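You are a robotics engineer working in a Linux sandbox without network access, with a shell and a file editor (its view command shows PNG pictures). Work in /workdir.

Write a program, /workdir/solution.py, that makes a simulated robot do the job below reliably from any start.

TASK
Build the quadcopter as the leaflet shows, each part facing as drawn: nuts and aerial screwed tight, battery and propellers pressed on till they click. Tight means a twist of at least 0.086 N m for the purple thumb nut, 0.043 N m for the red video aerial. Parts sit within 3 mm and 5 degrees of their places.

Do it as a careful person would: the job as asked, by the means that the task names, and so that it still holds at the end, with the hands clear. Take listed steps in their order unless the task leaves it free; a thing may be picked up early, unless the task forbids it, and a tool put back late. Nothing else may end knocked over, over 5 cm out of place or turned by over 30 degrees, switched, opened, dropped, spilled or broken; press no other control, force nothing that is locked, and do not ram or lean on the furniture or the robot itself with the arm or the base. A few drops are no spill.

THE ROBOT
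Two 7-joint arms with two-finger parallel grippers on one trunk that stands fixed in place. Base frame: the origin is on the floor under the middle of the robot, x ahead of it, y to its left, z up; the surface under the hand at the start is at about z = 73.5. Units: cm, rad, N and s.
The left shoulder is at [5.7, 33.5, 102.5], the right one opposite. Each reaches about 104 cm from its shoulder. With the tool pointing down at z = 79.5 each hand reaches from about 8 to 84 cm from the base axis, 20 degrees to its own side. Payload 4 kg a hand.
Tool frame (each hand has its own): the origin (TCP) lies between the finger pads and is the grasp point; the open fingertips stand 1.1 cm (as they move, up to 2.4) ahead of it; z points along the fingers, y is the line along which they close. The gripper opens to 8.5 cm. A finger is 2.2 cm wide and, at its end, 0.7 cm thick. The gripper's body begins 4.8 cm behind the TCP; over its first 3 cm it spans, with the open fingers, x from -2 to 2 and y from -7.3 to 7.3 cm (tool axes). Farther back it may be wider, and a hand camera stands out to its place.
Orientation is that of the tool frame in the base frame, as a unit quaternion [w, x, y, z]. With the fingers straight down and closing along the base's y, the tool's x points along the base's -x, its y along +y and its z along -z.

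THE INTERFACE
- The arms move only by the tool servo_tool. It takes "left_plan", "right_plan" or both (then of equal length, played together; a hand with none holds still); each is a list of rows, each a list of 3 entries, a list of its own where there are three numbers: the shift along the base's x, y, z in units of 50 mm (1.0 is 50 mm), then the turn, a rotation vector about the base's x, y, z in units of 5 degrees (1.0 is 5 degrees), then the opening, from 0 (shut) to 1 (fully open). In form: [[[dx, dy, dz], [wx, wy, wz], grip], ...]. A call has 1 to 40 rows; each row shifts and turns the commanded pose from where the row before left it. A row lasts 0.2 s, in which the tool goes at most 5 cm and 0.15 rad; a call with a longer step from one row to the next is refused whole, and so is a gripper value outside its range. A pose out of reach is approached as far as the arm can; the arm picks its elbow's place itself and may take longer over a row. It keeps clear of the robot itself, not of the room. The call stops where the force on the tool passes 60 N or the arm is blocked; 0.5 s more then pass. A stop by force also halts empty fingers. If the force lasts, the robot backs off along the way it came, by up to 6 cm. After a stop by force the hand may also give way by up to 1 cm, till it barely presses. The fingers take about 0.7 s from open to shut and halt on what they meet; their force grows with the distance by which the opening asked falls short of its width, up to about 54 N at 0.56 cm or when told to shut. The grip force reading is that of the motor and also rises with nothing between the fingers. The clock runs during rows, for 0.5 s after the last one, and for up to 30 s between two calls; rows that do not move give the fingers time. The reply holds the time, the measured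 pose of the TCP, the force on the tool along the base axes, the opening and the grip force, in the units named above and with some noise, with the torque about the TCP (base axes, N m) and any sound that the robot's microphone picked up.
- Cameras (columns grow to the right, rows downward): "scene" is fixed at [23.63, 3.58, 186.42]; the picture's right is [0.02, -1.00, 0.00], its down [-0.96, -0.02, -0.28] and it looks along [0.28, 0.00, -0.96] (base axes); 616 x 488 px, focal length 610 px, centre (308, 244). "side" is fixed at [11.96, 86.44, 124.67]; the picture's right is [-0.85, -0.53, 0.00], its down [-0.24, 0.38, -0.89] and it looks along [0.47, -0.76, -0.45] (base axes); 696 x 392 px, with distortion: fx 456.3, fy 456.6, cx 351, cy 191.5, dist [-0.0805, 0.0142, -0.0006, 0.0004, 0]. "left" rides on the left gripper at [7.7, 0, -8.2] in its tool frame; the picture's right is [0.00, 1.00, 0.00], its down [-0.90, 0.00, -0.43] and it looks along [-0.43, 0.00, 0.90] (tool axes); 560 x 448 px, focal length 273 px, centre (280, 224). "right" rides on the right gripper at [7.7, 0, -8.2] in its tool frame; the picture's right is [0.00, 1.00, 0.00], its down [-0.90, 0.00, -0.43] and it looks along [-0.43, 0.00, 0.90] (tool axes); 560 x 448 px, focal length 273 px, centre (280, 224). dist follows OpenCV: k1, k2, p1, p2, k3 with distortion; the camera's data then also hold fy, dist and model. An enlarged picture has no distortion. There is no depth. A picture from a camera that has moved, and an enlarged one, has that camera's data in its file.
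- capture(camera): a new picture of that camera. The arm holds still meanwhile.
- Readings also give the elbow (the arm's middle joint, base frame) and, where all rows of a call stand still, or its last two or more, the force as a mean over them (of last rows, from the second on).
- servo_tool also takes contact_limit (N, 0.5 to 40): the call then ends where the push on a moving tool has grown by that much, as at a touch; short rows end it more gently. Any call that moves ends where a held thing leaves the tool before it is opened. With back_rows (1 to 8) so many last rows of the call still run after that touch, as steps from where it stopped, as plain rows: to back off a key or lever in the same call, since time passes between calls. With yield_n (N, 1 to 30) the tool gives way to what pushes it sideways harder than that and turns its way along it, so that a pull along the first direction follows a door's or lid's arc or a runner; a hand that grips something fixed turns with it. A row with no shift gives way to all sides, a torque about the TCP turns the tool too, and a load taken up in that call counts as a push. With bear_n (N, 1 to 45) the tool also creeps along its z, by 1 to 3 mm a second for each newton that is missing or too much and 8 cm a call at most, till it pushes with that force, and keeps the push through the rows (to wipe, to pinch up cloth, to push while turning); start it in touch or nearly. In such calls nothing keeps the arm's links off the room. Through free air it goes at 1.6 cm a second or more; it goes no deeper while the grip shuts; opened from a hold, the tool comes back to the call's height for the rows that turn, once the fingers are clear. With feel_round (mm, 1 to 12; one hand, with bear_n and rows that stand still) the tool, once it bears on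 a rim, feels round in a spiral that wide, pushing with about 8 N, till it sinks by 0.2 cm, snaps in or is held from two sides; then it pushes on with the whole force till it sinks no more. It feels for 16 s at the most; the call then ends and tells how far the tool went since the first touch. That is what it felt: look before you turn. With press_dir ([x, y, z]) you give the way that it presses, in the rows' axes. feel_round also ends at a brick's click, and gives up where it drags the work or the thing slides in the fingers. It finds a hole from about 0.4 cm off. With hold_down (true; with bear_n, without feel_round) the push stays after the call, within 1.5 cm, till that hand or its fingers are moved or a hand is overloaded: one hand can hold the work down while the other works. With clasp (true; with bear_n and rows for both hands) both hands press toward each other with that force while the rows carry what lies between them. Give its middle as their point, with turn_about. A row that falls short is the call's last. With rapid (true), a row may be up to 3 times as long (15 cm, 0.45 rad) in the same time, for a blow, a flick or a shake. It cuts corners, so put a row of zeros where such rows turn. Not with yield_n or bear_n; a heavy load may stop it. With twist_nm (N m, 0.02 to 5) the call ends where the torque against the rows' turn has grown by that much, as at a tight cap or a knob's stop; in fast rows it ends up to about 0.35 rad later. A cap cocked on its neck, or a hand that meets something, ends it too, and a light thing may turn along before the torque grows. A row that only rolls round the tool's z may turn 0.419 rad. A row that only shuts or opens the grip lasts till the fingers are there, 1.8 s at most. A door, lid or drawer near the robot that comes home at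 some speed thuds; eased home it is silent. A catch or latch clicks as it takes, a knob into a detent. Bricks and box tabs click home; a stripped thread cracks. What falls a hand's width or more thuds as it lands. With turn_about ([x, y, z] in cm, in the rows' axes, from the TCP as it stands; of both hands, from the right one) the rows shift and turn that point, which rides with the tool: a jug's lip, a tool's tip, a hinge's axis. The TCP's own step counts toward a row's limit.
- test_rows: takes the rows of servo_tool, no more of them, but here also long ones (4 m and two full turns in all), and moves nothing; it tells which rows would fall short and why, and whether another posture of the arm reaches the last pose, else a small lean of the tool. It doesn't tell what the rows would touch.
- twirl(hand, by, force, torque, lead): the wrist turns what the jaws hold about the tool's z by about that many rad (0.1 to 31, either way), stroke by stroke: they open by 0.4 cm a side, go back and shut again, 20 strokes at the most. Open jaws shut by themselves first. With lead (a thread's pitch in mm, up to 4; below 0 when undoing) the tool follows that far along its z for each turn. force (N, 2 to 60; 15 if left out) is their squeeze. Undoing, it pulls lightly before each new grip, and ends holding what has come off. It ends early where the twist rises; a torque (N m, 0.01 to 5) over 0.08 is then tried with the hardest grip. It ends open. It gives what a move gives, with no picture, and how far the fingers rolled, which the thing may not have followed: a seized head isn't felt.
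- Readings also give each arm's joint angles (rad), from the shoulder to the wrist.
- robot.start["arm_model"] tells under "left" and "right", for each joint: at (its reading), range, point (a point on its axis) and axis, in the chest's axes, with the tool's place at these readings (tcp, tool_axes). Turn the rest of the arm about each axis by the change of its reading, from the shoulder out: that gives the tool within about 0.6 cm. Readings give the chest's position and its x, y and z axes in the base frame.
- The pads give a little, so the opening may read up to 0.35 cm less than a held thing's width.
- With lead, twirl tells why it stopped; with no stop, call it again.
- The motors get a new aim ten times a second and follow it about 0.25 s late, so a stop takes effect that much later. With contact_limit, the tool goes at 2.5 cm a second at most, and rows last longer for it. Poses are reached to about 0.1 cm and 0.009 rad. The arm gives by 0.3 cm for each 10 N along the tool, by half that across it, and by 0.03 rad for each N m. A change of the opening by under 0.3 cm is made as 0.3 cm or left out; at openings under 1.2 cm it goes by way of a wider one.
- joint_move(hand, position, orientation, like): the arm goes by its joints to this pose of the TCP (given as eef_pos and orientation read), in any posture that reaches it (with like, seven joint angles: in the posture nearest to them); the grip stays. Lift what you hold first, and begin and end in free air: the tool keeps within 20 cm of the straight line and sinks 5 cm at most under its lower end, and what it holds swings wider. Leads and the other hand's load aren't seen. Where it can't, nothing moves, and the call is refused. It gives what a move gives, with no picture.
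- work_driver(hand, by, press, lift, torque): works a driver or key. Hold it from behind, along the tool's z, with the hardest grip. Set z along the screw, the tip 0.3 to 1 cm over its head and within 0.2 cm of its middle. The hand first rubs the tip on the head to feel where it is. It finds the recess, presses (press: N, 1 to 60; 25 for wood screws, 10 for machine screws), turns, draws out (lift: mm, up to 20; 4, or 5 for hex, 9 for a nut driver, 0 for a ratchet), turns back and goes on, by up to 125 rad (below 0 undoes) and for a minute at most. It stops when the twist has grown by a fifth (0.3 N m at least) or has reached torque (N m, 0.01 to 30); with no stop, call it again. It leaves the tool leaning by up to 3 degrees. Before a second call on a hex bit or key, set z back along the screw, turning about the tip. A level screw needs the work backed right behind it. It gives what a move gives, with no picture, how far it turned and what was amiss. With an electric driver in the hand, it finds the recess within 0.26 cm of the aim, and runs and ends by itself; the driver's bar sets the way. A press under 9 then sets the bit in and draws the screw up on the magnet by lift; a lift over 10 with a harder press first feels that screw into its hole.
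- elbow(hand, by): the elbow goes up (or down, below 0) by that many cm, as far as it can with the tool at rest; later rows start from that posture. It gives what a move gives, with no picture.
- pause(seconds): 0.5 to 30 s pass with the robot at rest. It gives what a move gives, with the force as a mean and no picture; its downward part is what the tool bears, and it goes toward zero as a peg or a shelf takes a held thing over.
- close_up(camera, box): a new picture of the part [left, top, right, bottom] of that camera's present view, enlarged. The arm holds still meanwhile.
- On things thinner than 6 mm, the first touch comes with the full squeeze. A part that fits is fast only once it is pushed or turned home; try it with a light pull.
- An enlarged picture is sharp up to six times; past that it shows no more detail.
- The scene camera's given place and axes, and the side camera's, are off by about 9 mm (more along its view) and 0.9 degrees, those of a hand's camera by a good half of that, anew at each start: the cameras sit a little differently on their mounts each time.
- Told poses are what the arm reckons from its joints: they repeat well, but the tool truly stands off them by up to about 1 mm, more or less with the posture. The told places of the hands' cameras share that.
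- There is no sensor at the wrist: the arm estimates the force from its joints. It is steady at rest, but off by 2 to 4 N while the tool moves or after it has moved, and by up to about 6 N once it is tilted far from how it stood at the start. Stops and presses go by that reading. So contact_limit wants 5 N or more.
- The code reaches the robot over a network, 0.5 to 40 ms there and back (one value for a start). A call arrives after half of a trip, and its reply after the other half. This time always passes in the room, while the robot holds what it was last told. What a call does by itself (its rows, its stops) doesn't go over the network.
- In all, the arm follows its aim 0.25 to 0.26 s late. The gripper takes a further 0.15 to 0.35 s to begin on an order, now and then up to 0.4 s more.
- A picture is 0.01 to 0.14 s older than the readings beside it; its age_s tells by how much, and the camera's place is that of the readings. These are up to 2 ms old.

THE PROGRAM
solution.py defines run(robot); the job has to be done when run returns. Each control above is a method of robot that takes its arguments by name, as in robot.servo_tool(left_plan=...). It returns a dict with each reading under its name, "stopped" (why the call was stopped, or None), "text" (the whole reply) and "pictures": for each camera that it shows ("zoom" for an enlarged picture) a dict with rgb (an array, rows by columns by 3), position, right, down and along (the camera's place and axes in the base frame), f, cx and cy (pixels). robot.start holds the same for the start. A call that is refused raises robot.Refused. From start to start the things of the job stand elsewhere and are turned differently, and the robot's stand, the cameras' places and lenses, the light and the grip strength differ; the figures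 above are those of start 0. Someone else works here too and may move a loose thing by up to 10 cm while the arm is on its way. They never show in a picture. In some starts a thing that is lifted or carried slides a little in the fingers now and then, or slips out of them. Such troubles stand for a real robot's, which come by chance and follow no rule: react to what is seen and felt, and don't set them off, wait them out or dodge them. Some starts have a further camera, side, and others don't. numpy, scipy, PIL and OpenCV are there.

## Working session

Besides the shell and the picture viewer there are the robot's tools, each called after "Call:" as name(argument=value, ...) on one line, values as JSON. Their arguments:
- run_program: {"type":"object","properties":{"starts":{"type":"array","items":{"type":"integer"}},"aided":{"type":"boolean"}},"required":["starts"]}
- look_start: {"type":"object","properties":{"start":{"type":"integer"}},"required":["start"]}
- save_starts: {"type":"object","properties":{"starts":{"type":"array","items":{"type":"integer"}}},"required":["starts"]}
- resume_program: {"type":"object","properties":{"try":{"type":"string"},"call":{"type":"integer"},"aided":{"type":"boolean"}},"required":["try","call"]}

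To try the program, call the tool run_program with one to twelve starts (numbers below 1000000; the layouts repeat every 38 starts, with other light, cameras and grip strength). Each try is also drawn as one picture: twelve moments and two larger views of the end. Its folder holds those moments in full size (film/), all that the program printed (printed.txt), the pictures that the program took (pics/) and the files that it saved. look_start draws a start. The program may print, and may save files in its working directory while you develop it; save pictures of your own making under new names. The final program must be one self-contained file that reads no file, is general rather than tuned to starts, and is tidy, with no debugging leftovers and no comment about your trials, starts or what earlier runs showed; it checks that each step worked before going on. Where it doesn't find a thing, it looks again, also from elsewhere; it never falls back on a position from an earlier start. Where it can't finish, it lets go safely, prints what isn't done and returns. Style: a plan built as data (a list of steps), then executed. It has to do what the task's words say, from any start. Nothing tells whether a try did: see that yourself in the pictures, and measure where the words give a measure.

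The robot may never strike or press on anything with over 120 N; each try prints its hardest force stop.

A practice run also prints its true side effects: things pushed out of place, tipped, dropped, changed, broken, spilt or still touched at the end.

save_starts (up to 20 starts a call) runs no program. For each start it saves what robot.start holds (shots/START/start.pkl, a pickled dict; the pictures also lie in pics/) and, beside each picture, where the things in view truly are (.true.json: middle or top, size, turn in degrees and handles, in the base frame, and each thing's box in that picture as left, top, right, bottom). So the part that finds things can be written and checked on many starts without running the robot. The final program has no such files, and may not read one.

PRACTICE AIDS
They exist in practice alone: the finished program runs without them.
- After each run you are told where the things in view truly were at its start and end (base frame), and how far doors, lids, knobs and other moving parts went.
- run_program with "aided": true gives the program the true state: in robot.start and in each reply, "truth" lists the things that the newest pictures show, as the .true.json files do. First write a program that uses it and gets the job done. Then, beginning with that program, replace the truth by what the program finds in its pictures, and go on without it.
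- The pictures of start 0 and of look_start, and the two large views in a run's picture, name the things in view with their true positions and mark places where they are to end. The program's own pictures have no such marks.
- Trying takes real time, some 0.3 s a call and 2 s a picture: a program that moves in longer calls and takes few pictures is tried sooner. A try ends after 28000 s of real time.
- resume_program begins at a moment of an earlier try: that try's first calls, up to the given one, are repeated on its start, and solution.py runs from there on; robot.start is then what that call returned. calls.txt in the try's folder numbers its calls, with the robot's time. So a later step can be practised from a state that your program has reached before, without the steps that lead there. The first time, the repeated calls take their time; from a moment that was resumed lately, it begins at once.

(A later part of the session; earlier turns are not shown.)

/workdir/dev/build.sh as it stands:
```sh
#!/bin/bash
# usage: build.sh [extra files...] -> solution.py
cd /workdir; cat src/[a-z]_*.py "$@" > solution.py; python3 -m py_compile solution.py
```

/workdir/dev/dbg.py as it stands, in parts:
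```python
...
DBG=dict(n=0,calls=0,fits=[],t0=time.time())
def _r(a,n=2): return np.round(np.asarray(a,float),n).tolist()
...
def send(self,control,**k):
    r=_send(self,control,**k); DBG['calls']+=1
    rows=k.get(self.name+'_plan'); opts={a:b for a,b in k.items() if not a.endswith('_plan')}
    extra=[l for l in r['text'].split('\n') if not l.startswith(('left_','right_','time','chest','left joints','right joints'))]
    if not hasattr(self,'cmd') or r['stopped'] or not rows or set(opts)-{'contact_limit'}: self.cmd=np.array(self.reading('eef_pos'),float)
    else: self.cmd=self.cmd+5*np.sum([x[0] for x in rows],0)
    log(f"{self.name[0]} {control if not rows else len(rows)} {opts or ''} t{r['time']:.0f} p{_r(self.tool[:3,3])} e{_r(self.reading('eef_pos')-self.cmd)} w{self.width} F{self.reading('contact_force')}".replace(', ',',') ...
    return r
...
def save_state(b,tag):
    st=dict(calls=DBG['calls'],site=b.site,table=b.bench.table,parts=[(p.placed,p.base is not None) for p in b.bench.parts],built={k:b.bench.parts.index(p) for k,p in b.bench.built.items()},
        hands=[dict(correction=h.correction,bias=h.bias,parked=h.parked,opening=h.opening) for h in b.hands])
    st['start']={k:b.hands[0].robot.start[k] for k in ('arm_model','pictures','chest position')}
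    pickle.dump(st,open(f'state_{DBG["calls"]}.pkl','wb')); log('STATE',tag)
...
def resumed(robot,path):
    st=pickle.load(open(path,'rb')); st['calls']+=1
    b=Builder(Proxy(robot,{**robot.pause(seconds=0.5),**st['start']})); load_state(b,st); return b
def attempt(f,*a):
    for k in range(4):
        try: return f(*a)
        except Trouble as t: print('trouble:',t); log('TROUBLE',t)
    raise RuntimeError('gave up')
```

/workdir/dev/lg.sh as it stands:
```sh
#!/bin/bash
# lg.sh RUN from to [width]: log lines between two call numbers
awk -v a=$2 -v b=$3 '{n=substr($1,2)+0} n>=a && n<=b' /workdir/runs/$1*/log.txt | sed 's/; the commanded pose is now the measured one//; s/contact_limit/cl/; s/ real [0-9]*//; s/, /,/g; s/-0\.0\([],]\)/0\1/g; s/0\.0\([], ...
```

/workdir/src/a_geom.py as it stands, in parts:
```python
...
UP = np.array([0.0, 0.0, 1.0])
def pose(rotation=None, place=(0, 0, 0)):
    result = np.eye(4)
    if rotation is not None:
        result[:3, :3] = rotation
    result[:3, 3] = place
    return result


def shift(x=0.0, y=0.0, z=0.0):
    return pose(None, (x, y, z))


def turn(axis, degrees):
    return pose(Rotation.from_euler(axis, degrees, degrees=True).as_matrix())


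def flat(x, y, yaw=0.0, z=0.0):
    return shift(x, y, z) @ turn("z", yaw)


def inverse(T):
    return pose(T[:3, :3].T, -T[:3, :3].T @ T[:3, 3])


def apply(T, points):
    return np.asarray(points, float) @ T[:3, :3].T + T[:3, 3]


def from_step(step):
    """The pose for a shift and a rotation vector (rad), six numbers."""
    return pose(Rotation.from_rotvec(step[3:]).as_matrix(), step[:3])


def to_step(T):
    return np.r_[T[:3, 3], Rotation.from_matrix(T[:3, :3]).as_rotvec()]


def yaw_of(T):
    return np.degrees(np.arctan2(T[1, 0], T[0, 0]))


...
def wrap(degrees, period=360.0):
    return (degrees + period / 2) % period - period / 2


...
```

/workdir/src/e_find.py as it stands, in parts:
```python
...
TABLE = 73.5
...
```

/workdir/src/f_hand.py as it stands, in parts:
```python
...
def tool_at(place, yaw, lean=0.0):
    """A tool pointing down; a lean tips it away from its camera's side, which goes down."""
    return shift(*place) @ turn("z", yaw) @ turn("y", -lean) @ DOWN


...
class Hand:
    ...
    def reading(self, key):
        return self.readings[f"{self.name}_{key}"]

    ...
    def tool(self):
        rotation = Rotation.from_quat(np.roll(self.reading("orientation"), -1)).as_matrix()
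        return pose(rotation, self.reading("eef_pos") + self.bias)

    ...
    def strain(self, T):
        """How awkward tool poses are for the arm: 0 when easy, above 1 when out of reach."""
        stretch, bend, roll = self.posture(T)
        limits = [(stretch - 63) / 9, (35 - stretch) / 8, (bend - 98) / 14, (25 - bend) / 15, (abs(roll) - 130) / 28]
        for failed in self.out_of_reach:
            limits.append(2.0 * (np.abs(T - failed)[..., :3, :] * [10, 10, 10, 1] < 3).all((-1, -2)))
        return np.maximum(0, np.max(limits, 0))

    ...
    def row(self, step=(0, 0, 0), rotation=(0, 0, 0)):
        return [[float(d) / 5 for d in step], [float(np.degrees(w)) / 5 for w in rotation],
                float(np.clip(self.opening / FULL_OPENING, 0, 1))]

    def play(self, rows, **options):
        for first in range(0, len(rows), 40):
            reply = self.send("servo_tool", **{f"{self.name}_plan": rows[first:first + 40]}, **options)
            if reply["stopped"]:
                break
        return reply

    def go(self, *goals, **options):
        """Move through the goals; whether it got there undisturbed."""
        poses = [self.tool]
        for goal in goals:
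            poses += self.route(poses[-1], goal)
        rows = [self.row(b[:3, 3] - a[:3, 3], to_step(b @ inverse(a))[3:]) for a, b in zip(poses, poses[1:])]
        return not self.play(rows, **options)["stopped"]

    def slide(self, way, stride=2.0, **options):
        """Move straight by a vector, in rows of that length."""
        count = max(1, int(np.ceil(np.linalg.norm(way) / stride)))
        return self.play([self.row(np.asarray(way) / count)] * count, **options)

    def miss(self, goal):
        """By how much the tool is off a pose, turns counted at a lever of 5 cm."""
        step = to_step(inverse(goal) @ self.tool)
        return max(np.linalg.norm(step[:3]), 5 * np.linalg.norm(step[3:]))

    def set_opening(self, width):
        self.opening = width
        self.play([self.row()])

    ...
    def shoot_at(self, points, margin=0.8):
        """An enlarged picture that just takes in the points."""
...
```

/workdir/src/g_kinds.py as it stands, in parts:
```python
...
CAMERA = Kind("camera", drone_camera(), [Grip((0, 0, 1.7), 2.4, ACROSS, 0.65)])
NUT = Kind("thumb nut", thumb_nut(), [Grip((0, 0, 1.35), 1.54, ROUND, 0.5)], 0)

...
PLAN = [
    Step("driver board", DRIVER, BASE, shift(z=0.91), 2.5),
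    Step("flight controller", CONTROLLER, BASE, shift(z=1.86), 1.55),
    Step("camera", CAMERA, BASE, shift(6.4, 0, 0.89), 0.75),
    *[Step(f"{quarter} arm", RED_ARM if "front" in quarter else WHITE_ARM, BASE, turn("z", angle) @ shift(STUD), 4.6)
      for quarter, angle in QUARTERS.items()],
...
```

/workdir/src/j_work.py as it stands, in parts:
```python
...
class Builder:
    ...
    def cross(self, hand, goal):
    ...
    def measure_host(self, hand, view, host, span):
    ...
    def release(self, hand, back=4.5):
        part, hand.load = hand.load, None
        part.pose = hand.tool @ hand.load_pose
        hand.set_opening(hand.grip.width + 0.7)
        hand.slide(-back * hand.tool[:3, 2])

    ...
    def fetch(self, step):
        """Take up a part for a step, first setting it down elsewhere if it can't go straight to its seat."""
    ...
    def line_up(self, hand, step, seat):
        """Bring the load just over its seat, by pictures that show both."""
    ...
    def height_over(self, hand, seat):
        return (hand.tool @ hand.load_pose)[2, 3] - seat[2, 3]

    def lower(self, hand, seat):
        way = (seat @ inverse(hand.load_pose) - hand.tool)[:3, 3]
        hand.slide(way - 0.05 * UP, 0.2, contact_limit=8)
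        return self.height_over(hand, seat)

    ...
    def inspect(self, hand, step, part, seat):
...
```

View /workdir/dev/m.png

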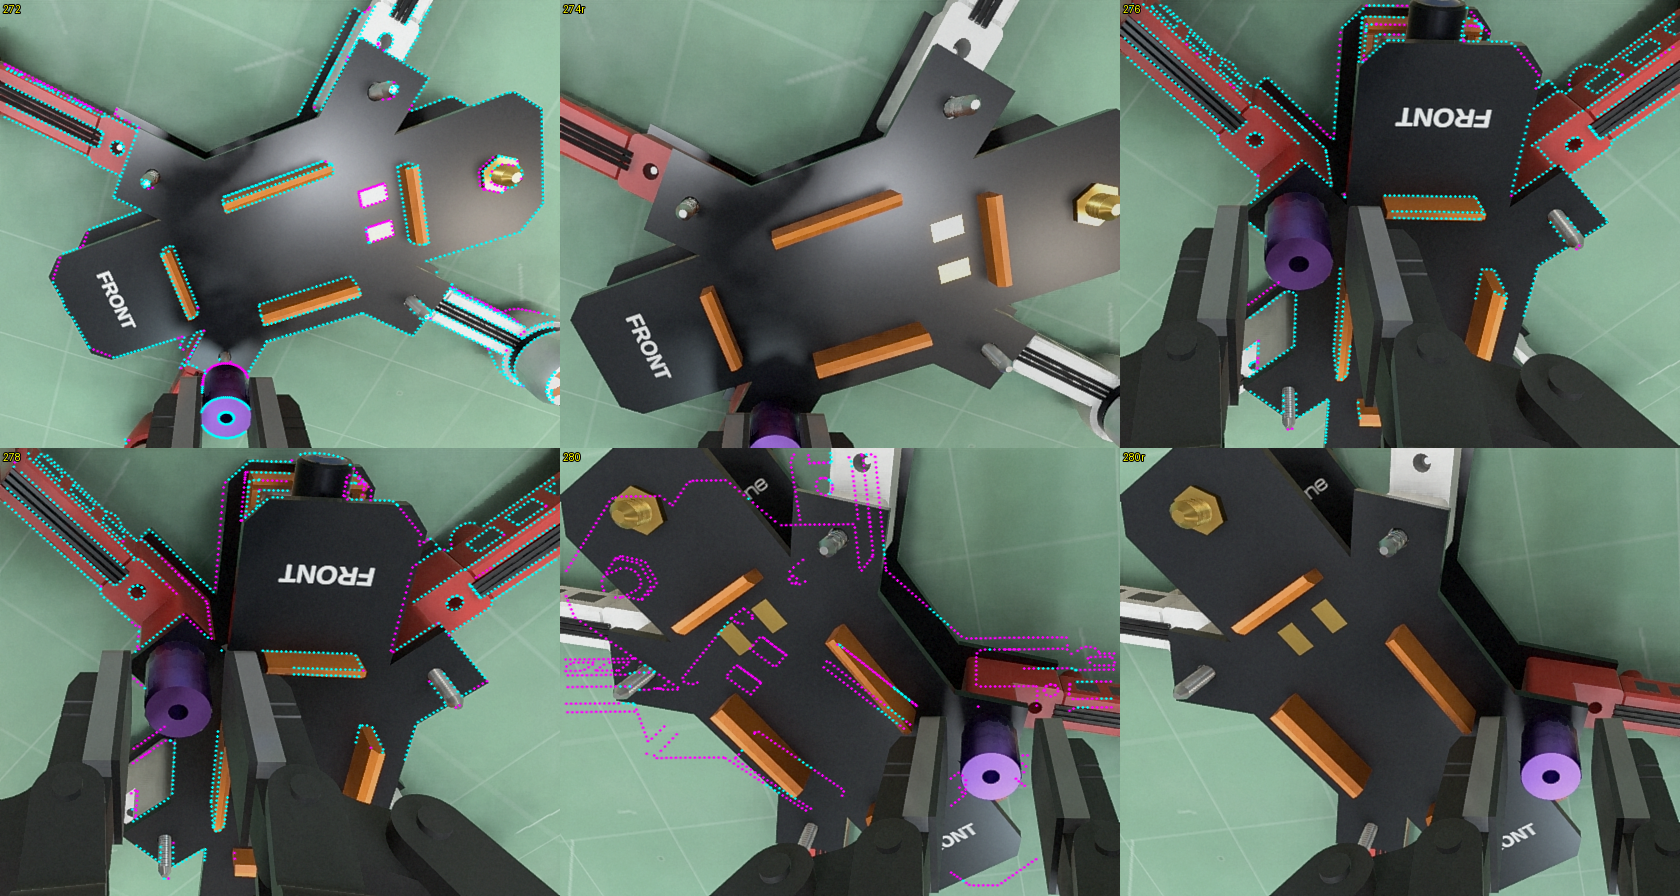

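```bash
cd /workdir; cat > dev/x2.py <<'EOF'
def run(robot):
    b=resumed(robot,'/workdir/runs/014_start0/state_273.pkl')
    h=b.hands[0]
    try:
        r=robot.capture(camera='left')
        print([t for t in r.get('truth',[]) if 'nut' in str(t)][:1])
        def rd(r): return f"{r['left_joint angles'][6]:.2f}:{r['left_wrist_torque'][2]:.2f}/{r['left_contact_force'][2]:.0f}"
        h.opening=2.3
        out=[]
        for d in (0.1,0.1,0.1,0.1,-0.1,-0.1,-0.1,-0.1,-.4,-.4,.4,.4):
            out.append(rd(h.play([h.row(rotation=(0,0,-d))])))
        print('free',*out)
        h.set_opening(0); print(h.width)
        out=[]
        for d in [0.04]*6:
            out.append(rd(h.play([h.row(rotation=(0,0,-d))])))
        print('unheld',*out)
        out=[]
        for d in [0.04]*30:
            r=h.play([h.row(rotation=(0,0,-d))]*1,bear_n=15)
            out.append(rd(r)+(' '+r['text'].split('\n')[-1] if 'heard' in r['text'] else ''))
        print('pressed',*out)
        v=h.shoot_at(b.bench.base.cloud,0.3)
    except Exception: traceback.print_exc(limit=-2)
EOF
dev/build.sh dev/dbg.py dev/x2.py
```

```text
(no output)
```

Call:
resume_program(try="014_start0", call=279, aided=true)

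```text
start 0: the program ran to its end; ended at 646 s after 52 calls; force stops 0; side effects: quad nut3 is still touched; picture: runs/015_start0/film.png
truly, at the start (base frame, cm): drone bottom plate middle [61.5, -3.2, 76.2], turned -95.0 degrees; blue motor driver board middle [43.8, 8.5, 74.1], turned 43.0 degrees; purple flight controller middle [44.7, -13.0, 74.1], turned 179.0 degrees; small drone camera middle [43.8, -5.0, 74.8], turned -30.0 degrees; drone top plate middle [52.3, 39.5, 74.1], turned -50.0 degrees; red motor arm middle [56.1, 9.8, 76.0], turned -51.0 degrees; red motor arm middle [67.6, 8.4, 76.0], turned -177.0 degrees; white motor arm middle [79.9, 35.4, 76.0], turned 51.0 degrees; white motor arm middle [59.0, 22.4, 76.0], turned -5.0 degrees; purple thumb nut middle [39.8, 34.3, 74.4], turned -135.0 degrees; purple thumb nut middle [49.4, 26.7, 74.4], turned -142.0 degrees; purple thumb nut middle [67.6, 52.0, 74.4], turned -59.0 degrees; purple thumb nut middle [46.1, 20.9, 74.4], turned -92.0 degrees; red video aerial middle [48.0, 46.7, 74.3], turned -57.0 degrees; grey flight battery middle [77.0, -5.1, 75.0], turned 29.0 degrees; yellow propeller middle [46.3, -26.8, 74.6], turned 5.0 degrees
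truly, at the end (base frame, cm): drone bottom plate middle [54.0, -2.5, 76.2], turned -157.0 degrees; blue motor driver board middle [54.3, -3.4, 75.0], turned -156.0 degrees; small drone camera middle [51.2, 3.7, 75.7], turned -157.0 degrees; drone top plate middle [54.0, -2.5, 78.0], turned -157.0 degrees; red motor arm middle [57.2, 5.8, 76.0], turned 71.0 degrees; red motor arm middle [45.6, 0.5, 76.0], turned 161.0 degrees; white motor arm middle [62.5, -5.8, 76.0], turned -19.0 degrees; white motor arm middle [50.8, -11.1, 76.0], turned -109.0 degrees; purple thumb nut middle [39.8, 34.3, 74.4], turned -135.0 degrees; purple thumb nut middle [49.4, 26.7, 74.4], turned -142.0 degrees; purple thumb nut middle [67.6, 52.0, 74.4], turned -59.0 degrees; purple thumb nut middle [49.6, -0.9, 78.6], turned -177.0 degrees; red video aerial middle [48.0, 46.7, 74.3], turned -57.0 degrees; grey flight battery middle [77.0, -5.1, 75.0], turned 29.0 degrees; yellow propeller middle [46.3, -26.8, 74.6], turned 5.0 degrees; blue propeller middle [50.7, -41.8, 74.6], turned -14.0 degrees
[{'name': 'purple thumb nut', 'centre': [39.8, 34.3, 74.4], 'size': [1.6, 1.6, 1.8], 'yaw': -135.0, 'tilt': 0, 'foot_top_z': [73.5, 75.3]}]
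free 0.91:-0.02/-0 1.00:-0.03/-2 1.08:-0.03/-1 1.17:0.09/-1 1.08:0.09/-1 0.99:0.08/0 0.91:-0.05/-1 0.84:-0.10/-1 0.63:0.02/-1 0.44:0.04/-1 0.64:-0.05/-2 0.83:-0.11/-2
1.56
unheld 0.85:-0.01/-0 0.89:0.03/-0 0.93:-0.10/-0 0.96:0.07/-0 0.99:0.13/-0 1.02:0.05/-1
pressed 1.05:-0.01/10 1.09:0.06/14 1.12:0.11/12 1.15:0.14/14 1.19:0.12/14 1.22:0.14/15 1.25:0.04/15 1.29:-0.01/17 1.31:0.02/15 1.35:0.28/16 1.38:0.26/15 1.42:0.28/16 1.45:0.19/13 1.49:0.16/16 1.52:0.40/15 1.55:0.33/15 1.59:0.46/15 1.62:0.45/15 1.66:0.25/14 1.68:0.37/16 1.72:0.36/17 1.75:0.46/15 1.79:0.52/12 1.83:0.46/16 1.85:0.46/15 1.90:0.26/14 1.93:0.18/15 1.96:0.17/14 2.00:0.07/16 2.03:0.08/15
```

```bash
cd /workdir; dev/lg.sh 015 292 999 200 | tail -33; ls runs/015_start0
```

```text
[292] l 1  t624 p[49.37,-0.92,80.75] e[0.02,0.05,-0.03] w1.47 F[1.0,-0.1,-0.4]
[293] l 1  t624 p[49.36,-0.92,80.75] e[0.01,0.05,-0.03] w1.47 F[-0.5,-1.5,-1.1]
[294] l 1 {'bear_n': 15} t625 p[49.34,-0.93,80.74] e[0,0,0] w1.47 F[-3.5,1.9,10.1]
[295] l 1 {'bear_n': 15} t626 p[49.34,-0.94,80.74] e[0,0,0] w1.47 F[-3.6,3.7,13.5]
[296] l 1 {'bear_n': 15} t626 p[49.33,-0.94,80.74] e[0,0,0] w1.47 F[-4.0,3.9,12.3]
[297] l 1 {'bear_n': 15} t627 p[49.33,-0.93,80.73] e[0,0,0] w1.47 F[-3.4,4.3,14.4]
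[298] l 1 {'bear_n': 15} t628 p[49.33,-0.93,80.72] e[0,0,0] w1.47 F[-3.9,3.0,14.3]
[299] l 1 {'bear_n': 15} t629 p[49.33,-0.93,80.72] e[0,0,0] w1.47 F[-2.6,4.3,15.4]
[300] l 1 {'bear_n': 15} t630 p[49.32,-0.93,80.71] e[0,0,0] w1.47 F[-2.6,3.3,14.6]
[301] l 1 {'bear_n': 15} t630 p[49.33,-0.93,80.71] e[0,0,0] w1.47 F[-4.4,4.0,16.7]
[302] l 1 {'bear_n': 15} t631 p[49.32,-0.93,80.71] e[0,0,0] w1.47 F[-3.8,3.4,14.6]
[303] l 1 {'bear_n': 15} t632 p[49.32,-0.93,80.7] e[0,0,0] w1.47 F[-3.9,4.8,15.9]
[304] l 1 {'bear_n': 15} t632 p[49.32,-0.93,80.7] e[0,0,0] w1.47 F[-3.3,2.8,14.8]
[305] l 1 {'bear_n': 15} t633 p[49.32,-0.93,80.7] e[0,0,0] w1.47 F[-5.0,3.3,15.9]
[306] l 1 {'bear_n': 15} t634 p[49.32,-0.91,80.69] e[0,0,0] w1.52 F[-2.2,3.2,12.7]
[307] l 1 {'bear_n': 15} t635 p[49.31,-0.91,80.69] e[0,0,0] w1.52 F[-6.3,4.5,16.3]
[308] l 1 {'bear_n': 15} t635 p[49.32,-0.91,80.69] e[0,0,0] w1.52 F[-3.0,3.5,14.8]
[309] l 1 {'bear_n': 15} t636 p[49.32,-0.91,80.69] e[0,0,0] w1.52 F[-3.5,4.6,14.9]
[310] l 1 {'bear_n': 15} t637 p[49.32,-0.9,80.69] e[0,0,0] w1.52 F[-4.1,4.1,14.6]
[311] l 1 {'bear_n': 15} t638 p[49.32,-0.9,80.68] e[0,0,0] w1.52 F[-4.7,3.7,15.3]
[312] l 1 {'bear_n': 15} t638 p[49.32,-0.89,80.68] e[0,0,0] w1.52 F[-3.4,3.6,14.5]
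[313] l 1 {'bear_n': 15} t639 p[49.32,-0.89,80.67] e[0,0,0] w1.52 F[-4.0,3.6,15.5]
[314] l 1 {'bear_n': 15} t640 p[49.32,-0.89,80.66] e[0,0,0] w1.52 F[-4.4,5.9,16.9]
[315] l 1 {'bear_n': 15} t640 p[49.33,-0.89,80.64] e[0,0,0] w1.56 F[-2.8,5.5,14.7]
[316] l 1 {'bear_n': 15} t641 p[49.34,-0.87,80.61] e[0,0,0] w1.56 F[-2.0,3.3,12.1]
[317] l 1 {'bear_n': 15} t642 p[49.35,-0.87,80.59] e[0,0,0] w1.56 F[-3.0,5.6,15.6]
[318] l 1 {'bear_n': 15} t643 p[49.35,-0.87,80.57] e[0,0,0] w1.56 F[-3.2,4.4,15.4]
[319] l 1 {'bear_n': 15} t644 p[49.36,-0.86,80.57] e[0,0,0] w1.61 F[-3.8,4.6,13.5]
[320] l 1 {'bear_n': 15} t644 p[49.36,-0.86,80.55] e[0,0,0] w1.61 F[-3.1,3.9,15.2]
[321] l 1 {'bear_n': 15} t645 p[49.37,-0.86,80.53] e[0,0,0] w1.61 F[-3.3,5.6,14.4]
[322] l 1 {'bear_n': 15} t646 p[49.4,-0.86,80.5] e[0,0,0] w1.61 F[-2.9,4.2,16.3]
[323] l 1 {'bear_n': 15} t646 p[49.41,-0.86,80.48] e[0,0,0] w1.61 F[-2.9,5.3,15.1]
calls.txt
film
film.png
log.txt
pics
printed.txt
solution.py
v
```

```bash
cd /workdir
python3 - <<'EOF'
import pickle
s=pickle.load(open('/workdir/shots/0/start.pkl','rb'))
print(s['arm_model']['left']['range'],s['arm_model']['right']['range'])
EOF
sed -i 's/\[Grip((0, 0, 1.35), 1.54, ROUND, 0.5)\]/[Grip((0, 0, 1.45), 1.54, ROUND, 0.37)]/' src/g_kinds.py
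cat > dev/x2.py <<'EOF'
def run(robot):
    b=resumed(robot,'/workdir/runs/013_start0/state_260.pkl')
    try:
        step=PLAN[9]
        transfer=b.fetch(step); h=transfer.hand; part=h.load
        n=h.name
        def rd(r): return f"{r[n+'_joint angles'][6]:.2f}:{r[n+'_wrist_torque'][2]:.2f}/{r[n+'_contact_force'][2]:.0f}"+('!' if r['stopped'] else '')
        h.slide(4*UP)
        for tw in (0.03,0.06,0.12):
            out=[]
            for rate in (0.4,0.15):
                for sg in (1,-1,1,-1):
                    sg*=np.sign(h.reading('joint angles')[6])*h.side if len(out)%4==0 else 1
                    cur=h.reading('joint angles')[6]*h.side
                    sg=1 if cur>0 else -1
                    out.append(rd(h.play([h.row(rotation=(0,0,sg*rate))]*int(2.4/rate),twist_nm=tw)))
            print(tw,*out)
        seat=b.line_up(h,step,transfer.goal)
        left=b.lower(h,seat); print('left',left)
        save_state(b,'nut lowered')
        T0=h.tool
        for k in range(14):
            cur=h.reading('joint angles')[6]*h.side
            cnt=int((2.3-cur)/0.4)
            if cnt>0:
                r=h.play([h.row(rotation=(0,0,-0.4))]*cnt,bear_n=10,twist_nm=0.15)
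                print(k,cnt,rd(r),round(b.height_over(h,seat),3),h.width,_r(h.tool[:2,3]-T0[:2,3]),r['stopped'])
                if r['stopped']: break
            h.set_opening(2.15)
            cnt=int((h.reading('joint angles')[6]*h.side+2.3)/0.4)
            h.play([h.row(rotation=(0,0,0.4))]*cnt)
            h.set_opening(0)
        v=h.shoot_at(b.bench.base.cloud,0.3)
        T=b.bench.base.pose; b.measure_host(h,v,b.bench.base,0.6); print('base moved',_r(to_step(inverse(T)@b.bench.base.pose),3))
    except Exception: traceback.print_exc(limit=-2)
EOF
dev/build.sh dev/dbg.py dev/x2.py
```

```text
[[-3.05433, 3.05433], [-2.19911, 2.19911], [-3.05433, 3.05433], [0.03491, 2.53073], [-3.05433, 3.05433], [-2.04204, 2.04204], [-3.05433, 3.05433]] [[-3.05433, 3.05433], [-2.19911, 2.19911], [-3.05433, 3.05433], [0.03491, 2.53073], [-3.05433, 3.05433], [-2.04204, 2.04204], [-3.05433, 3.05433]]
```

Call:
resume_program(try="013_start0", call=260)

```text
start 0: the program ran to its end; ended at 482 s after 40 calls; force stops 0; side effects: quad nut3 is still touched; picture: runs/016_start0/film.png
truly, at the start (base frame, cm): drone bottom plate middle [61.5, -3.2, 76.2], turned -95.0 degrees; blue motor driver board middle [43.8, 8.5, 74.1], turned 43.0 degrees; purple flight controller middle [44.7, -13.0, 74.1], turned 179.0 degrees; small drone camera middle [43.8, -5.0, 74.8], turned -30.0 degrees; drone top plate middle [52.3, 39.5, 74.1], turned -50.0 degrees; red motor arm middle [56.1, 9.8, 76.0], turned -51.0 degrees; red motor arm middle [67.6, 8.4, 76.0], turned -177.0 degrees; white motor arm middle [79.9, 35.4, 76.0], turned 51.0 degrees; white motor arm middle [59.0, 22.4, 76.0], turned -5.0 degrees; purple thumb nut middle [39.8, 34.3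, 74.4], turned -135.0 degrees; purple thumb nut middle [49.4, 26.7, 74.4], turned -142.0 degrees; purple thumb nut middle [67.6, 52.0, 74.4], turned -59.0 degrees; purple thumb nut middle [46.1, 20.9, 74.4], turned -92.0 degrees; red video aerial middle [48.0, 46.7, 74.3], turned -57.0 degrees; grey flight battery middle [77.0, -5.1, 75.0], turned 29.0 degrees; yellow propeller middle [46.3, -26.8, 74.6], turned 5.0 degrees
truly, at the end (base frame, cm): drone bottom plate middle [53.9, -1.7, 76.2], turned -141.0 degrees; small drone camera middle [49.6, 3.6, 75.7], turned -141.0 degrees; drone top plate middle [53.9, -1.7, 78.1], turned -141.0 degrees; red motor arm middle [54.9, 7.1, 76.0], turned 84.0 degrees; red motor arm middle [45.0, -1.0, 76.0], turned 175.0 degrees; white motor arm middle [63.0, -2.7, 76.0], turned -6.0 degrees; white motor arm middle [53.1, -10.8, 76.0], turned -96.0 degrees; purple thumb nut middle [39.8, 34.3, 74.4], turned -135.0 degrees; purple thumb nut middle [49.4, 26.7, 74.4], turned -142.0 degrees; purple thumb nut middle [67.6, 52.0, 74.4], turned -59.0 degrees; purple thumb nut middle [54.5, 2.9, 79.0], turned 46.0 degrees; red video aerial middle [48.0, 46.7, 74.3], turned -57.0 degrees; grey flight battery middle [77.0, -5.1, 75.0], turned 29.0 degrees; yellow propeller middle [46.3, -26.8, 74.6], turned 5.0 degrees; blue propeller middle [50.7, -41.8, 74.6], turned -14.0 degrees; blue propeller middle [61.1, -19.9, 74.6], turned 39.0 degrees
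0.03 -0.51:0.04/-0! -0.13:-0.03/-2! 0.01:0.06/-2! -0.04:-0.05/-1! 0.07:0.06/-2! 0.07:-0.13/-1! -0.02:-0.16/-0! 0.05:0.05/-0!
0.06 0.00:-0.11/-1! -0.02:0.12/-2! -0.01:0.07/-1! 0.10:-0.03/-1! -1.12:0.01/-0! -0.68:0.19/-1! 1.19:0.14/-2 1.12:-0.08/-2!
0.12 0.27:-0.05/-1 -1.19:0.02/-1 -0.16:0.09/-1 0.76:-0.09/-0 -1.23:0.02/-1 -1.06:0.03/-1! -0.22:-0.04/-2! 0.27:-0.02/0!
left 0.41213143743915737
0 10 1.53:0.12/-1! 0.332 1.47 [-0.1, -0.15] stopped in row 10 (left hand): the torque grew by the amount asked; the commanded pose is now the measured one
base moved [0.022, 0.012, 0.009, 0.0, 0.0, -0.004]
```

```bash
cd /workdir; tail -2 runs/015_start0/calls.txt; cat > dev/x2.py <<'EOF'
def run(robot):
    b=resumed(robot,'/workdir/runs/014_start0/state_273.pkl')
    h=b.hands[0]
    try:
        def rd(r): return f"{yaw_of(h.tool):.0f}:{r['left_wrist_torque'][2]:.2f}/{h.width}"+(' '+r['text'].split('\n')[-1] if 'heard' in r['text'] else '')
        def nut():
            r=robot.capture(camera='left')
            return [(t['centre'],t['yaw']) for t in r.get('truth',[]) if ('nut' in t['name'] and t['centre'][2]>76) or 'bottom' in t['name']]
        for k in range(4):
            h.set_opening(2.2)
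            h.go(shift(z=80.65-h.tool[2,3])@h.tool@turn('z',-70))
            h.set_opening(0); print(nut())
            out=[]
            for d in [0.1]*10:
                out.append(rd(h.play([h.row(rotation=(0,0,-d))]*1,bear_n=12)))
            print(*out); print(nut())
    except Exception: traceback.print_exc(limit=-2)
EOF
dev/build.sh dev/dbg.py dev/x2.py
```

```text
330 646.4 s servo_tool
331 646.5 s close_up
```

Call:
resume_program(try="015_start0", call=330, aided=true)

```text
start 0: the program ran to its end; ended at 699 s after 61 calls; force stops 0; side effects: none; picture: runs/017_start0/film.png
truly, at the start (base frame, cm): drone bottom plate middle [61.5, -3.2, 76.2], turned -95.0 degrees; blue motor driver board middle [43.8, 8.5, 74.1], turned 43.0 degrees; purple flight controller middle [44.7, -13.0, 74.1], turned 179.0 degrees; small drone camera middle [43.8, -5.0, 74.8], turned -30.0 degrees; drone top plate middle [52.3, 39.5, 74.1], turned -50.0 degrees; red motor arm middle [56.1, 9.8, 76.0], turned -51.0 degrees; red motor arm middle [67.6, 8.4, 76.0], turned -177.0 degrees; white motor arm middle [79.9, 35.4, 76.0], turned 51.0 degrees; white motor arm middle [59.0, 22.4, 76.0], turned -5.0 degrees; purple thumb nut middle [39.8, 34.3, 74.4], turned -135.0 degrees; purple thumb nut middle [49.4, 26.7, 74.4], turned -142.0 degrees; purple thumb nut middle [67.6, 52.0, 74.4], turned -59.0 degrees; purple thumb nut middle [46.1, 20.9, 74.4], turned -92.0 degrees; red video aerial middle [48.0, 46.7, 74.3], turned -57.0 degrees; grey flight battery middle [77.0, -5.1, 75.0], turned 29.0 degrees; yellow propeller middle [46.3, -26.8, 74.6], turned 5.0 degrees
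truly, at the end (base frame, cm): drone bottom plate middle [54.8, -1.0, 76.2], turned -171.0 degrees; blue motor driver board middle [54.9, -2.0, 75.0], turned -171.0 degrees; purple flight controller middle [54.8, -1.2, 76.0], turned -171.0 degrees; small drone camera middle [53.7, 5.8, 75.7], turned -171.0 degrees; drone top plate middle [54.7, -1.0, 78.0], turned -171.0 degrees; red motor arm middle [60.0, 6.3, 76.0], turned 56.0 degrees; red motor arm middle [47.4, 4.1, 76.0], turned 146.0 degrees; white motor arm middle [62.1, -6.4, 76.0], turned -36.0 degrees; white motor arm middle [49.6, -8.5, 76.0], turned -124.0 degrees; purple thumb nut middle [39.8, 34.3, 74.4], turned -135.0 degrees; purple thumb nut middle [49.4, 26.7, 74.4], turned -142.0 degrees; purple thumb nut middle [67.6, 52.0, 74.4], turned -59.0 degrees; purple thumb nut middle [50.9, 1.7, 78.6], turned 120.0 degrees; red video aerial middle [48.0, 46.7, 74.3], turned -57.0 degrees; grey flight battery middle [77.0, -5.1, 75.0], turned 29.0 degrees; yellow propeller middle [46.3, -26.8, 74.6], turned 5.0 degrees
[([54.2, -2.0, 76.2], -158.0), ([49.8, -0.2, 78.6], -179.0)]
-117:0.25/1.47 -123:0.20/1.47 -128:0.16/1.47 -134:0.16/1.47 -140:0.24/1.47 -145:0.15/1.47 -151:0.22/1.47 -157:0.05/1.47 -162:0.18/1.47 -168:0.31/1.47
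[([54.7, -2.6, 76.2], -164.0), ([50.5, -0.4, 78.6], 127.0)]
[([53.8, -1.6, 76.2], -166.0), ([49.8, 0.8, 78.6], 124.0)]
-105:-0.13/0.0 -111:0.03/0.0 -116:-0.02/0.0 -122:0.10/0.0 -128:0.20/0.0 -133:0.21/0.0 -139:0.07/0.0 -145:0.08/0.0 -150:0.25/0.0 -156:0.15/0.0
[([53.9, -1.6, 76.2], -166.0), ([49.8, 0.8, 78.6], 125.0)]
[([53.5, -0.9, 76.2], -171.0), ([49.6, 1.7, 78.6], 120.0)]
-92:0.09/0.0 -98:0.00/0.0 -103:0.17/0.0 -109:0.17/0.0 -114:0.17/0.0 -120:0.20/0.0 -126:0.27/0.0 -132:0.28/0.0 -137:-0.06/0.0 -144:-0.03/0.0
[([53.8, -1.2, 76.2], -171.0), ([49.9, 1.4, 78.6], 120.0)]
[([54.8, -1.0, 76.2], -171.0), ([50.9, 1.7, 78.6], 120.0)]
-79:0.16/0.0 -85:-0.11/0.0 -91:0.00/0.0 -96:0.02/0.0 -102:0.10/0.0 -108:-0.11/0.0 -114:0.03/0.0 -119:-0.15/0.0 -125:-0.02/0.0 -131:0.01/0.0
[([54.8, -1.0, 76.2], -171.0), ([50.9, 1.7, 78.6], 120.0)]
```

```bash
cd /workdir
cat > dev/x2.py <<'EOF'
def run(robot):
    b=resumed(robot,'/workdir/runs/013_start0/state_260.pkl')
    try:
        step=PLAN[8]
        transfer=b.fetch(step); h=transfer.hand; part=h.load
        g=b.hands[1]
        arm=b.bench.built['rear right arm']
        tip=apply(arm.pose,(5.0,0,2.31))
        out=arm.pose[:3,0]
        T=tool_at(tip,yaw_of(arm.pose)+90,0)
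        axis=np.cross(UP,out)
        T=shift(*tip)@from_step(np.r_[0,0,0,axis*np.radians(35)])@shift(*-tip)@T@shift(z=-2.4)
        print('strain',g.strain(T),g.strain(T@turn('z',180)))
        if g.strain(T@turn('z',180))<g.strain(T): T=T@turn('z',180)
        g.opening=0
        b.cross(g,shift(z=1.0)@T); g.parked=True
        r=g.play([g.row()]*3,bear_n=20,press_dir=[0,0,-1],hold_down=True); print(r['stopped'],g.reading('contact_force'))
        seat=b.line_up(h,step,transfer.goal)
        left=b.lower(h,seat); print('left',left)
        save_state(b,'nut lowered')
        def nut():
            r=robot.capture(camera='left'); DBG['calls']+=1
            return [(t['centre'],t['yaw']) for t in r.get('truth',[]) if ('nut' in t['name'] and t['centre'][2]>76) or 'bottom' in t['name']]
        print(nut())
        print('rest',[h.send('pause',seconds=0.5)['left_wrist_torque'][2] for k in range(8)])
        for k in range(4):
            r=h.send('twirl',hand=h.name,by=20,force=15,torque=0.05,lead=0.7)
            print(r['fingers rolled'],r['strokes'],r['stopped'],round(b.height_over(h,seat),3),_r(h.tool[:2,3]),nut())
            if r['stopped']: break
        save_state(b,'snug')
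    except Exception: traceback.print_exc(limit=-2)
EOF
dev/build.sh dev/dbg.py dev/x2.py
```

```text
(no output)
```

Call:
resume_program(try="013_start0", call=260, aided=true)

```text
start 0: the program ran to its end; ended at 627 s after 30 calls; force stops 0; side effects: none; picture: runs/018_start0/film.png
truly, at the start (base frame, cm): drone bottom plate middle [61.5, -3.2, 76.2], turned -95.0 degrees; blue motor driver board middle [43.8, 8.5, 74.1], turned 43.0 degrees; purple flight controller middle [44.7, -13.0, 74.1], turned 179.0 degrees; small drone camera middle [43.8, -5.0, 74.8], turned -30.0 degrees; drone top plate middle [52.3, 39.5, 74.1], turned -50.0 degrees; red motor arm middle [56.1, 9.8, 76.0], turned -51.0 degrees; red motor arm middle [67.6, 8.4, 76.0], turned -177.0 degrees; white motor arm middle [79.9, 35.4, 76.0], turned 51.0 degrees; white motor arm middle [59.0, 22.4, 76.0], turned -5.0 degrees; purple thumb nut middle [39.8, 34.3, 74.4], turned -135.0 degrees; purple thumb nut middle [49.4, 26.7, 74.4], turned -142.0 degrees; purple thumb nut middle [67.6, 52.0, 74.4], turned -59.0 degrees; purple thumb nut middle [46.1, 20.9, 74.4], turned -92.0 degrees; red video aerial middle [48.0, 46.7, 74.3], turned -57.0 degrees; grey flight battery middle [77.0, -5.1, 75.0], turned 29.0 degrees; yellow propeller middle [46.3, -26.8, 74.6], turned 5.0 degrees
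truly, at the end (base frame, cm): drone bottom plate middle [53.6, -1.6, 76.2], turned -144.0 degrees; blue motor driver board middle [54.1, -2.4, 75.0], turned -144.0 degrees; small drone camera middle [49.6, 3.9, 75.7], turned -144.0 degrees; drone top plate middle [53.6, -1.6, 78.0], turned -144.0 degrees; red motor arm middle [55.2, 7.2, 76.0], turned 79.0 degrees; red motor arm middle [44.8, -0.3, 76.0], turned 171.0 degrees; white motor arm middle [62.6, -3.0, 76.0], turned -7.0 degrees; white motor arm middle [52.3, -10.6, 76.0], turned -98.0 degrees; purple thumb nut middle [39.8, 34.3, 74.4], turned -135.0 degrees; purple thumb nut middle [49.4, 26.7, 74.4], turned -142.0 degrees; purple thumb nut middle [67.6, 52.0, 74.4], turned -59.0 degrees; purple thumb nut middle [48.9, -1.0, 78.6], turned -98.0 degrees; red video aerial middle [48.0, 46.7, 74.3], turned -57.0 degrees; grey flight battery middle [77.0, -5.1, 75.0], turned 29.0 degrees; yellow propeller middle [46.3, -26.8, 74.6], turned 5.0 degrees; blue propeller middle [50.7, -41.8, 74.6], turned -14.0 degrees
strain 2.127233126886397 2.127233126886397
None [0.7, -1.0, 3.2]
left 0.4815784240317811
[([53.9, -1.7, 76.2], -140.0), ([49.2, -1.4, 79.0], -111.0)]
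rest [0.03, 0.03, 0.03, 0.02, 0.02, 0.02, 0.02, 0.02]
16.93 6 None 0.192 [49.05, -1.22] [([53.8, -1.7, 76.2], -141.0), ([49.1, -1.3, 78.8], 10.0)]
12.566 5 None -0.098 [48.99, -1.16] [([53.7, -1.7, 76.2], -142.0), ([49.0, -1.2, 78.7], 11.0)]
7.854 5 the twist at the wrist rose to the torque asked for -0.238 [48.91, -0.88] [([53.6, -1.6, 76.2], -144.0), ([48.9, -1.0, 78.6], -98.0)]
```

```bash
cd /workdir; ls runs/018_start0/; tail -2 runs/018_start0/calls.txt
cat > dev/x2.py <<'EOF'
def run(robot):
    b=resumed(robot,sorted(__import__('glob').glob('/workdir/runs/018_start0/state_*.pkl'))[-1])
    try:
        h,g=b.hands
        r=robot.capture(camera='left')
        base=[t for t in r['truth'] if 'bottom' in t['name']][0]
        b.bench.base.pose=flat(*base['centre'][:2],base['yaw']+270,TABLE)@shift(-0.15)
        g.go(shift(z=8)@g.tool)
        arm=b.bench.built['rear left arm']
        tip=apply(arm.pose,(5.0,0,2.31))
        out=arm.pose[:3,0]
        T=tool_at(tip,yaw_of(arm.pose)+90,0)
        axis=np.cross(UP,out)
        T=shift(*tip)@from_step(np.r_[0,0,0,axis*np.radians(25)])@shift(*-tip)@T@shift(z=-2.4)
        if g.strain(T@turn('z',180))<g.strain(T): T=T@turn('z',180)
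        print('strain',g.strain(T))
        g.opening=0
        g.go(shift(0,-12,12)@T,shift(z=0.8)@T); g.parked=True; print(g.miss(T))
        r=g.play([g.row()]*8,bear_n=20,press_dir=[0,0,-1],hold_down=True); print(r['stopped'],g.reading('contact_force'))
        def nut():
            r=robot.capture(camera='left'); DBG['calls']+=1
            t={t['name']:t for t in r.get('truth',[]) if ('nut' in t['name'] and t['centre'][2]>76) or 'bottom' in t['name']}
            n,p=t['purple thumb nut'],t['drone bottom plate']
            return n['centre'],p['yaw'],wrap(n['yaw']-p['yaw'])
        print(nut())
        h.slide(0.25*UP)
        for tq in (0.05,0.08,0.1,0.13,0.16,0.2,0.3,0.4,0.6):
            r=h.send('twirl',hand=h.name,by=3,force=15,torque=tq,lead=0.1)
            print(tq,r['fingers rolled'],r['strokes'],r['stopped'],r.get('heard'),_r(h.tool[:3,3]),nut())
    except Exception: traceback.print_exc(limit=-2)
EOF
dev/build.sh dev/dbg.py dev/x2.py
```

```text
calls.txt
film
film.png
fits.pkl
log.txt
pics
printed.txt
solution.py
state_275.pkl
state_290.pkl
v
289 626.5 s twirl
290 626.6 s capture
```

Call:
resume_program(try="018_start0", call=290, aided=true)

```text
start 0: the program ran to its end; ended at 779 s after 25 calls; force stops 1, the hardest at 60 N; side effects: quad arm3 is still touched; picture: runs/019_start0/film.png
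truly, at the start (base frame, cm): drone bottom plate middle [61.5, -3.2, 76.2], turned -95.0 degrees; blue motor driver board middle [43.8, 8.5, 74.1], turned 43.0 degrees; purple flight controller middle [44.7, -13.0, 74.1], turned 179.0 degrees; small drone camera middle [43.8, -5.0, 74.8], turned -30.0 degrees; drone top plate middle [52.3, 39.5, 74.1], turned -50.0 degrees; red motor arm middle [56.1, 9.8, 76.0], turned -51.0 degrees; red motor arm middle [67.6, 8.4, 76.0], turned -177.0 degrees; white motor arm middle [79.9, 35.4, 76.0], turned 51.0 degrees; white motor arm middle [59.0, 22.4, 76.0], turned -5.0 degrees; purple thumb nut middle [39.8, 34.3, 74.4], turned -135.0 degrees; purple thumb nut middle [49.4, 26.7, 74.4], turned -142.0 degrees; purple thumb nut middle [67.6, 52.0, 74.4], turned -59.0 degrees; purple thumb nut middle [46.1, 20.9, 74.4], turned -92.0 degrees; red video aerial middle [48.0, 46.7, 74.3], turned -57.0 degrees; grey flight battery middle [77.0, -5.1, 75.0], turned 29.0 degrees; yellow propeller middle [46.3, -26.8, 74.6], turned 5.0 degrees
truly, at the end (base frame, cm): drone bottom plate middle [54.0, -1.6, 76.2], turned -146.0 degrees; blue motor driver board middle [54.6, -2.4, 75.0], turned -146.0 degrees; purple flight controller middle [54.1, -1.7, 76.0], turned -146.0 degrees; small drone camera middle [50.3, 4.1, 75.7], turned -146.0 degrees; drone top plate middle [54.0, -1.6, 78.0], turned -146.0 degrees; red motor arm middle [56.0, 7.2, 76.0], turned 77.0 degrees; red motor arm middle [45.3, 0.1, 76.0], turned 169.0 degrees; white motor arm middle [63.0, -3.3, 76.0], turned -9.0 degrees; white motor arm middle [52.5, -10.6, 76.0], turned -99.0 degrees; purple thumb nut middle [39.8, 34.3, 74.4], turned -135.0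 degrees; purple thumb nut middle [49.4, 26.7, 74.4], turned -142.0 degrees; purple thumb nut middle [67.6, 52.0, 74.4], turned -59.0 degrees; purple thumb nut middle [49.4, -0.7, 78.6], turned -165.0 degrees; red video aerial middle [48.0, 46.7, 74.3], turned -57.0 degrees; grey flight battery middle [77.0, -5.1, 75.0], turned 29.0 degrees; yellow propeller middle [46.3, -26.8, 74.6], turned 5.0 degrees
strain 0.0
3.727638050040122
None [-3.0, -3.2, 20.0]
([48.9, -0.9, 78.6], -144.0, 46.0)
0.05 0.017 2 the twist at the wrist rose to the torque asked for None [48.82, -0.95, 81.23] ([48.9, -0.9, 78.6], -144.0, 47.0)
0.08 0.209 2 the twist at the wrist rose to the torque asked for None [48.76, -0.94, 81.24] ([48.9, -0.9, 78.6], -144.0, 40.0)
0.1 0.035 2 the twist at the wrist rose to the torque asked for None [48.74, -0.91, 81.26] ([48.9, -0.9, 78.6], -144.0, 32.0)
0.13 0.035 2 the twist at the wrist rose to the torque asked for None [48.73, -0.9, 81.26] ([48.9, -0.9, 78.6], -143.0, 26.0)
0.16 0.035 2 the twist at the wrist rose to the torque asked for None [48.76, -0.86, 81.3] ([48.8, -0.9, 78.6], -143.0, 17.0)
0.2 0.017 2 the twist at the wrist rose to the torque asked for None [49.04, -0.76, 81.31] ([49.0, -0.9, 78.6], -144.0, 13.0)
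0.3 0.035 2 the twist at the wrist rose to the torque asked for None [49.1, -0.74, 81.32] ([49.0, -0.8, 78.6], -145.0, 1.0)
0.4 1.169 4 the twist at the wrist rose to the torque asked for None [49.07, -0.73, 81.35] ([49.2, -0.8, 78.6], -145.0, -16.0)
0.6 3.002 4 None None [49.23, -0.68, 81.36] ([49.4, -0.7, 78.6], -146.0, -19.0)
```

```bash
cd /workdir
cat > dev/x2.py <<'EOF'
def run(robot):
    b=resumed(robot,sorted(__import__('glob').glob('/workdir/runs/018_start0/state_*.pkl'))[-1])
    try:
        h,g=b.hands
        def nut():
            r=robot.capture(camera='left'); DBG['calls']+=1
            t={t['name']:t for t in r.get('truth',[]) if ('nut' in t['name'] and t['centre'][2]>76) or 'bottom' in t['name']}
            n,p=t['purple thumb nut'],t['drone bottom plate']
            return n['centre'],p['yaw'],wrap(n['yaw']-p['yaw'])
        print(nut())
        h.opening=h.width
        h.slide(0.2*UP)
        h.set_opening(0); print(nut())
        h.play([h.row()]*3,bear_n=15)
        for k in range(12):
            tq=[h.play([h.row(rotation=(0,0,-0.02))],bear_n=15)['left_wrist_torque'][2] for j in range(8)]
            print(round(yaw_of(h.tool)),round(np.mean(tq),2),h.width,round(h.tool[2,3],2),nut())
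    except Exception: traceback.print_exc(limit=-2)
EOF
dev/build.sh dev/dbg.py dev/x2.py
```

```text
(no output)
```

Call:
resume_program(try="018_start0", call=290, aided=true)

```text
start 0: the program ran to its end; ended at 703 s after 114 calls; force stops 0; side effects: quad nut3 is still touched; picture: runs/020_start0/film.png
truly, at the start (base frame, cm): drone bottom plate middle [61.5, -3.2, 76.2], turned -95.0 degrees; blue motor driver board middle [43.8, 8.5, 74.1], turned 43.0 degrees; purple flight controller middle [44.7, -13.0, 74.1], turned 179.0 degrees; small drone camera middle [43.8, -5.0, 74.8], turned -30.0 degrees; drone top plate middle [52.3, 39.5, 74.1], turned -50.0 degrees; red motor arm middle [56.1, 9.8, 76.0], turned -51.0 degrees; red motor arm middle [67.6, 8.4, 76.0], turned -177.0 degrees; white motor arm middle [79.9, 35.4, 76.0], turned 51.0 degrees; white motor arm middle [59.0, 22.4, 76.0], turned -5.0 degrees; purple thumb nut middle [39.8, 34.3, 74.4], turned -135.0 degrees; purple thumb nut middle [49.4, 26.7, 74.4], turned -142.0 degrees; purple thumb nut middle [67.6, 52.0, 74.4], turned -59.0 degrees; purple thumb nut middle [46.1, 20.9, 74.4], turned -92.0 degrees; red video aerial middle [48.0, 46.7, 74.3], turned -57.0 degrees; grey flight battery middle [77.0, -5.1, 75.0], turned 29.0 degrees; yellow propeller middle [46.3, -26.8, 74.6], turned 5.0 degrees
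truly, at the end (base frame, cm): drone bottom plate middle [53.8, -1.8, 76.2], turned -145.0 degrees; small drone camera middle [49.8, 3.8, 75.7], turned -145.0 degrees; drone top plate middle [53.8, -1.8, 78.0], turned -145.0 degrees; red motor arm middle [55.5, 7.0, 76.0], turned 78.0 degrees; red motor arm middle [45.0, -0.4, 76.0], turned 170.0 degrees; white motor arm middle [62.8, -3.4, 76.0], turned -8.0 degrees; white motor arm middle [52.4, -10.8, 76.0], turned -99.0 degrees; purple thumb nut middle [39.8, 34.3, 74.4], turned -135.0 degrees; purple thumb nut middle [49.4, 26.7, 74.4], turned -142.0 degrees; purple thumb nut middle [67.6, 52.0, 74.4], turned -59.0 degrees; purple thumb nut middle [49.1, -1.1, 78.6], turned -149.0 degrees; red video aerial middle [48.0, 46.7, 74.3], turned -57.0 degrees; grey flight battery middle [77.0, -5.1, 75.0], turned 29.0 degrees; yellow propeller middle [46.3, -26.8, 74.6], turned 5.0 degrees; blue propeller middle [50.7, -41.8, 74.6], turned -14.0 degrees; blue propeller middle [61.1, -19.9, 74.6], turned 39.0 degrees
([48.9, -1.0, 78.6], -144.0, 46.0)
([48.9, -1.0, 78.6], -144.0, 46.0)
-115 -0.08 1.47 81.01 ([49.0, -1.0, 78.6], -144.0, 49.0)
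-124 0.04 1.47 80.96 ([49.0, -1.0, 78.6], -144.0, 42.0)
-134 0.03 1.47 80.93 ([49.0, -1.0, 78.6], -144.0, 34.0)
-143 0.14 1.47 80.9 ([49.0, -1.0, 78.6], -144.0, 26.0)
-152 0.21 1.47 80.88 ([49.0, -1.0, 78.6], -144.0, 17.0)
-161 0.24 1.52 80.86 ([49.1, -1.0, 78.6], -144.0, 9.0)
-170 0.27 1.52 80.84 ([49.1, -1.0, 78.6], -145.0, 2.0)
-180 0.35 1.56 80.76 ([49.1, -1.0, 78.6], -145.0, -2.0)
171 0.27 1.61 80.71 ([49.1, -1.1, 78.6], -145.0, -3.0)
162 0.17 1.61 80.6 ([49.1, -1.1, 78.6], -145.0, -4.0)
152 -0.03 1.56 80.54 ([49.1, -1.1, 78.6], -145.0, -4.0)
143 0.04 1.47 80.47 ([49.1, -1.1, 78.6], -145.0, -4.0)
```

```bash
cd /workdir
cat > dev/x2.py <<'EOF'
def run(robot):
    b=resumed(robot,'/workdir/runs/013_start0/state_260.pkl')
    try:
        for step in (PLAN[13],PLAN[14],PLAN[15]):
            transfer=attempt(b.fetch,step); h=transfer.hand; part=h.load
            seat=b.line_up(h,step,transfer.goal)
            left=b.lower(h,seat); print(step.name,'left',round(left,2),h.width)
            save_state(b,'lowered')
            for f in (10,15,20,25,30,35,40,45):
                r=h.play([h.row()]*4,bear_n=f)
                print(f,h.reading('contact_force')[2],round(b.height_over(h,seat),2),r['stopped'],[l for l in r['text'].split('\n') if 'heard' in l],[k for k in r if not k.startswith(('left','right','chest'))] if 'heard' in r['text'] else '')
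                if 'click' in r['text']: break
            b.release(h); b.inspect(h,step,part,seat); save_state(b,step.name)
    except Exception: traceback.print_exc(limit=-2)
EOF
dev/build.sh dev/dbg.py dev/x2.py
```

```text
(no output)
```

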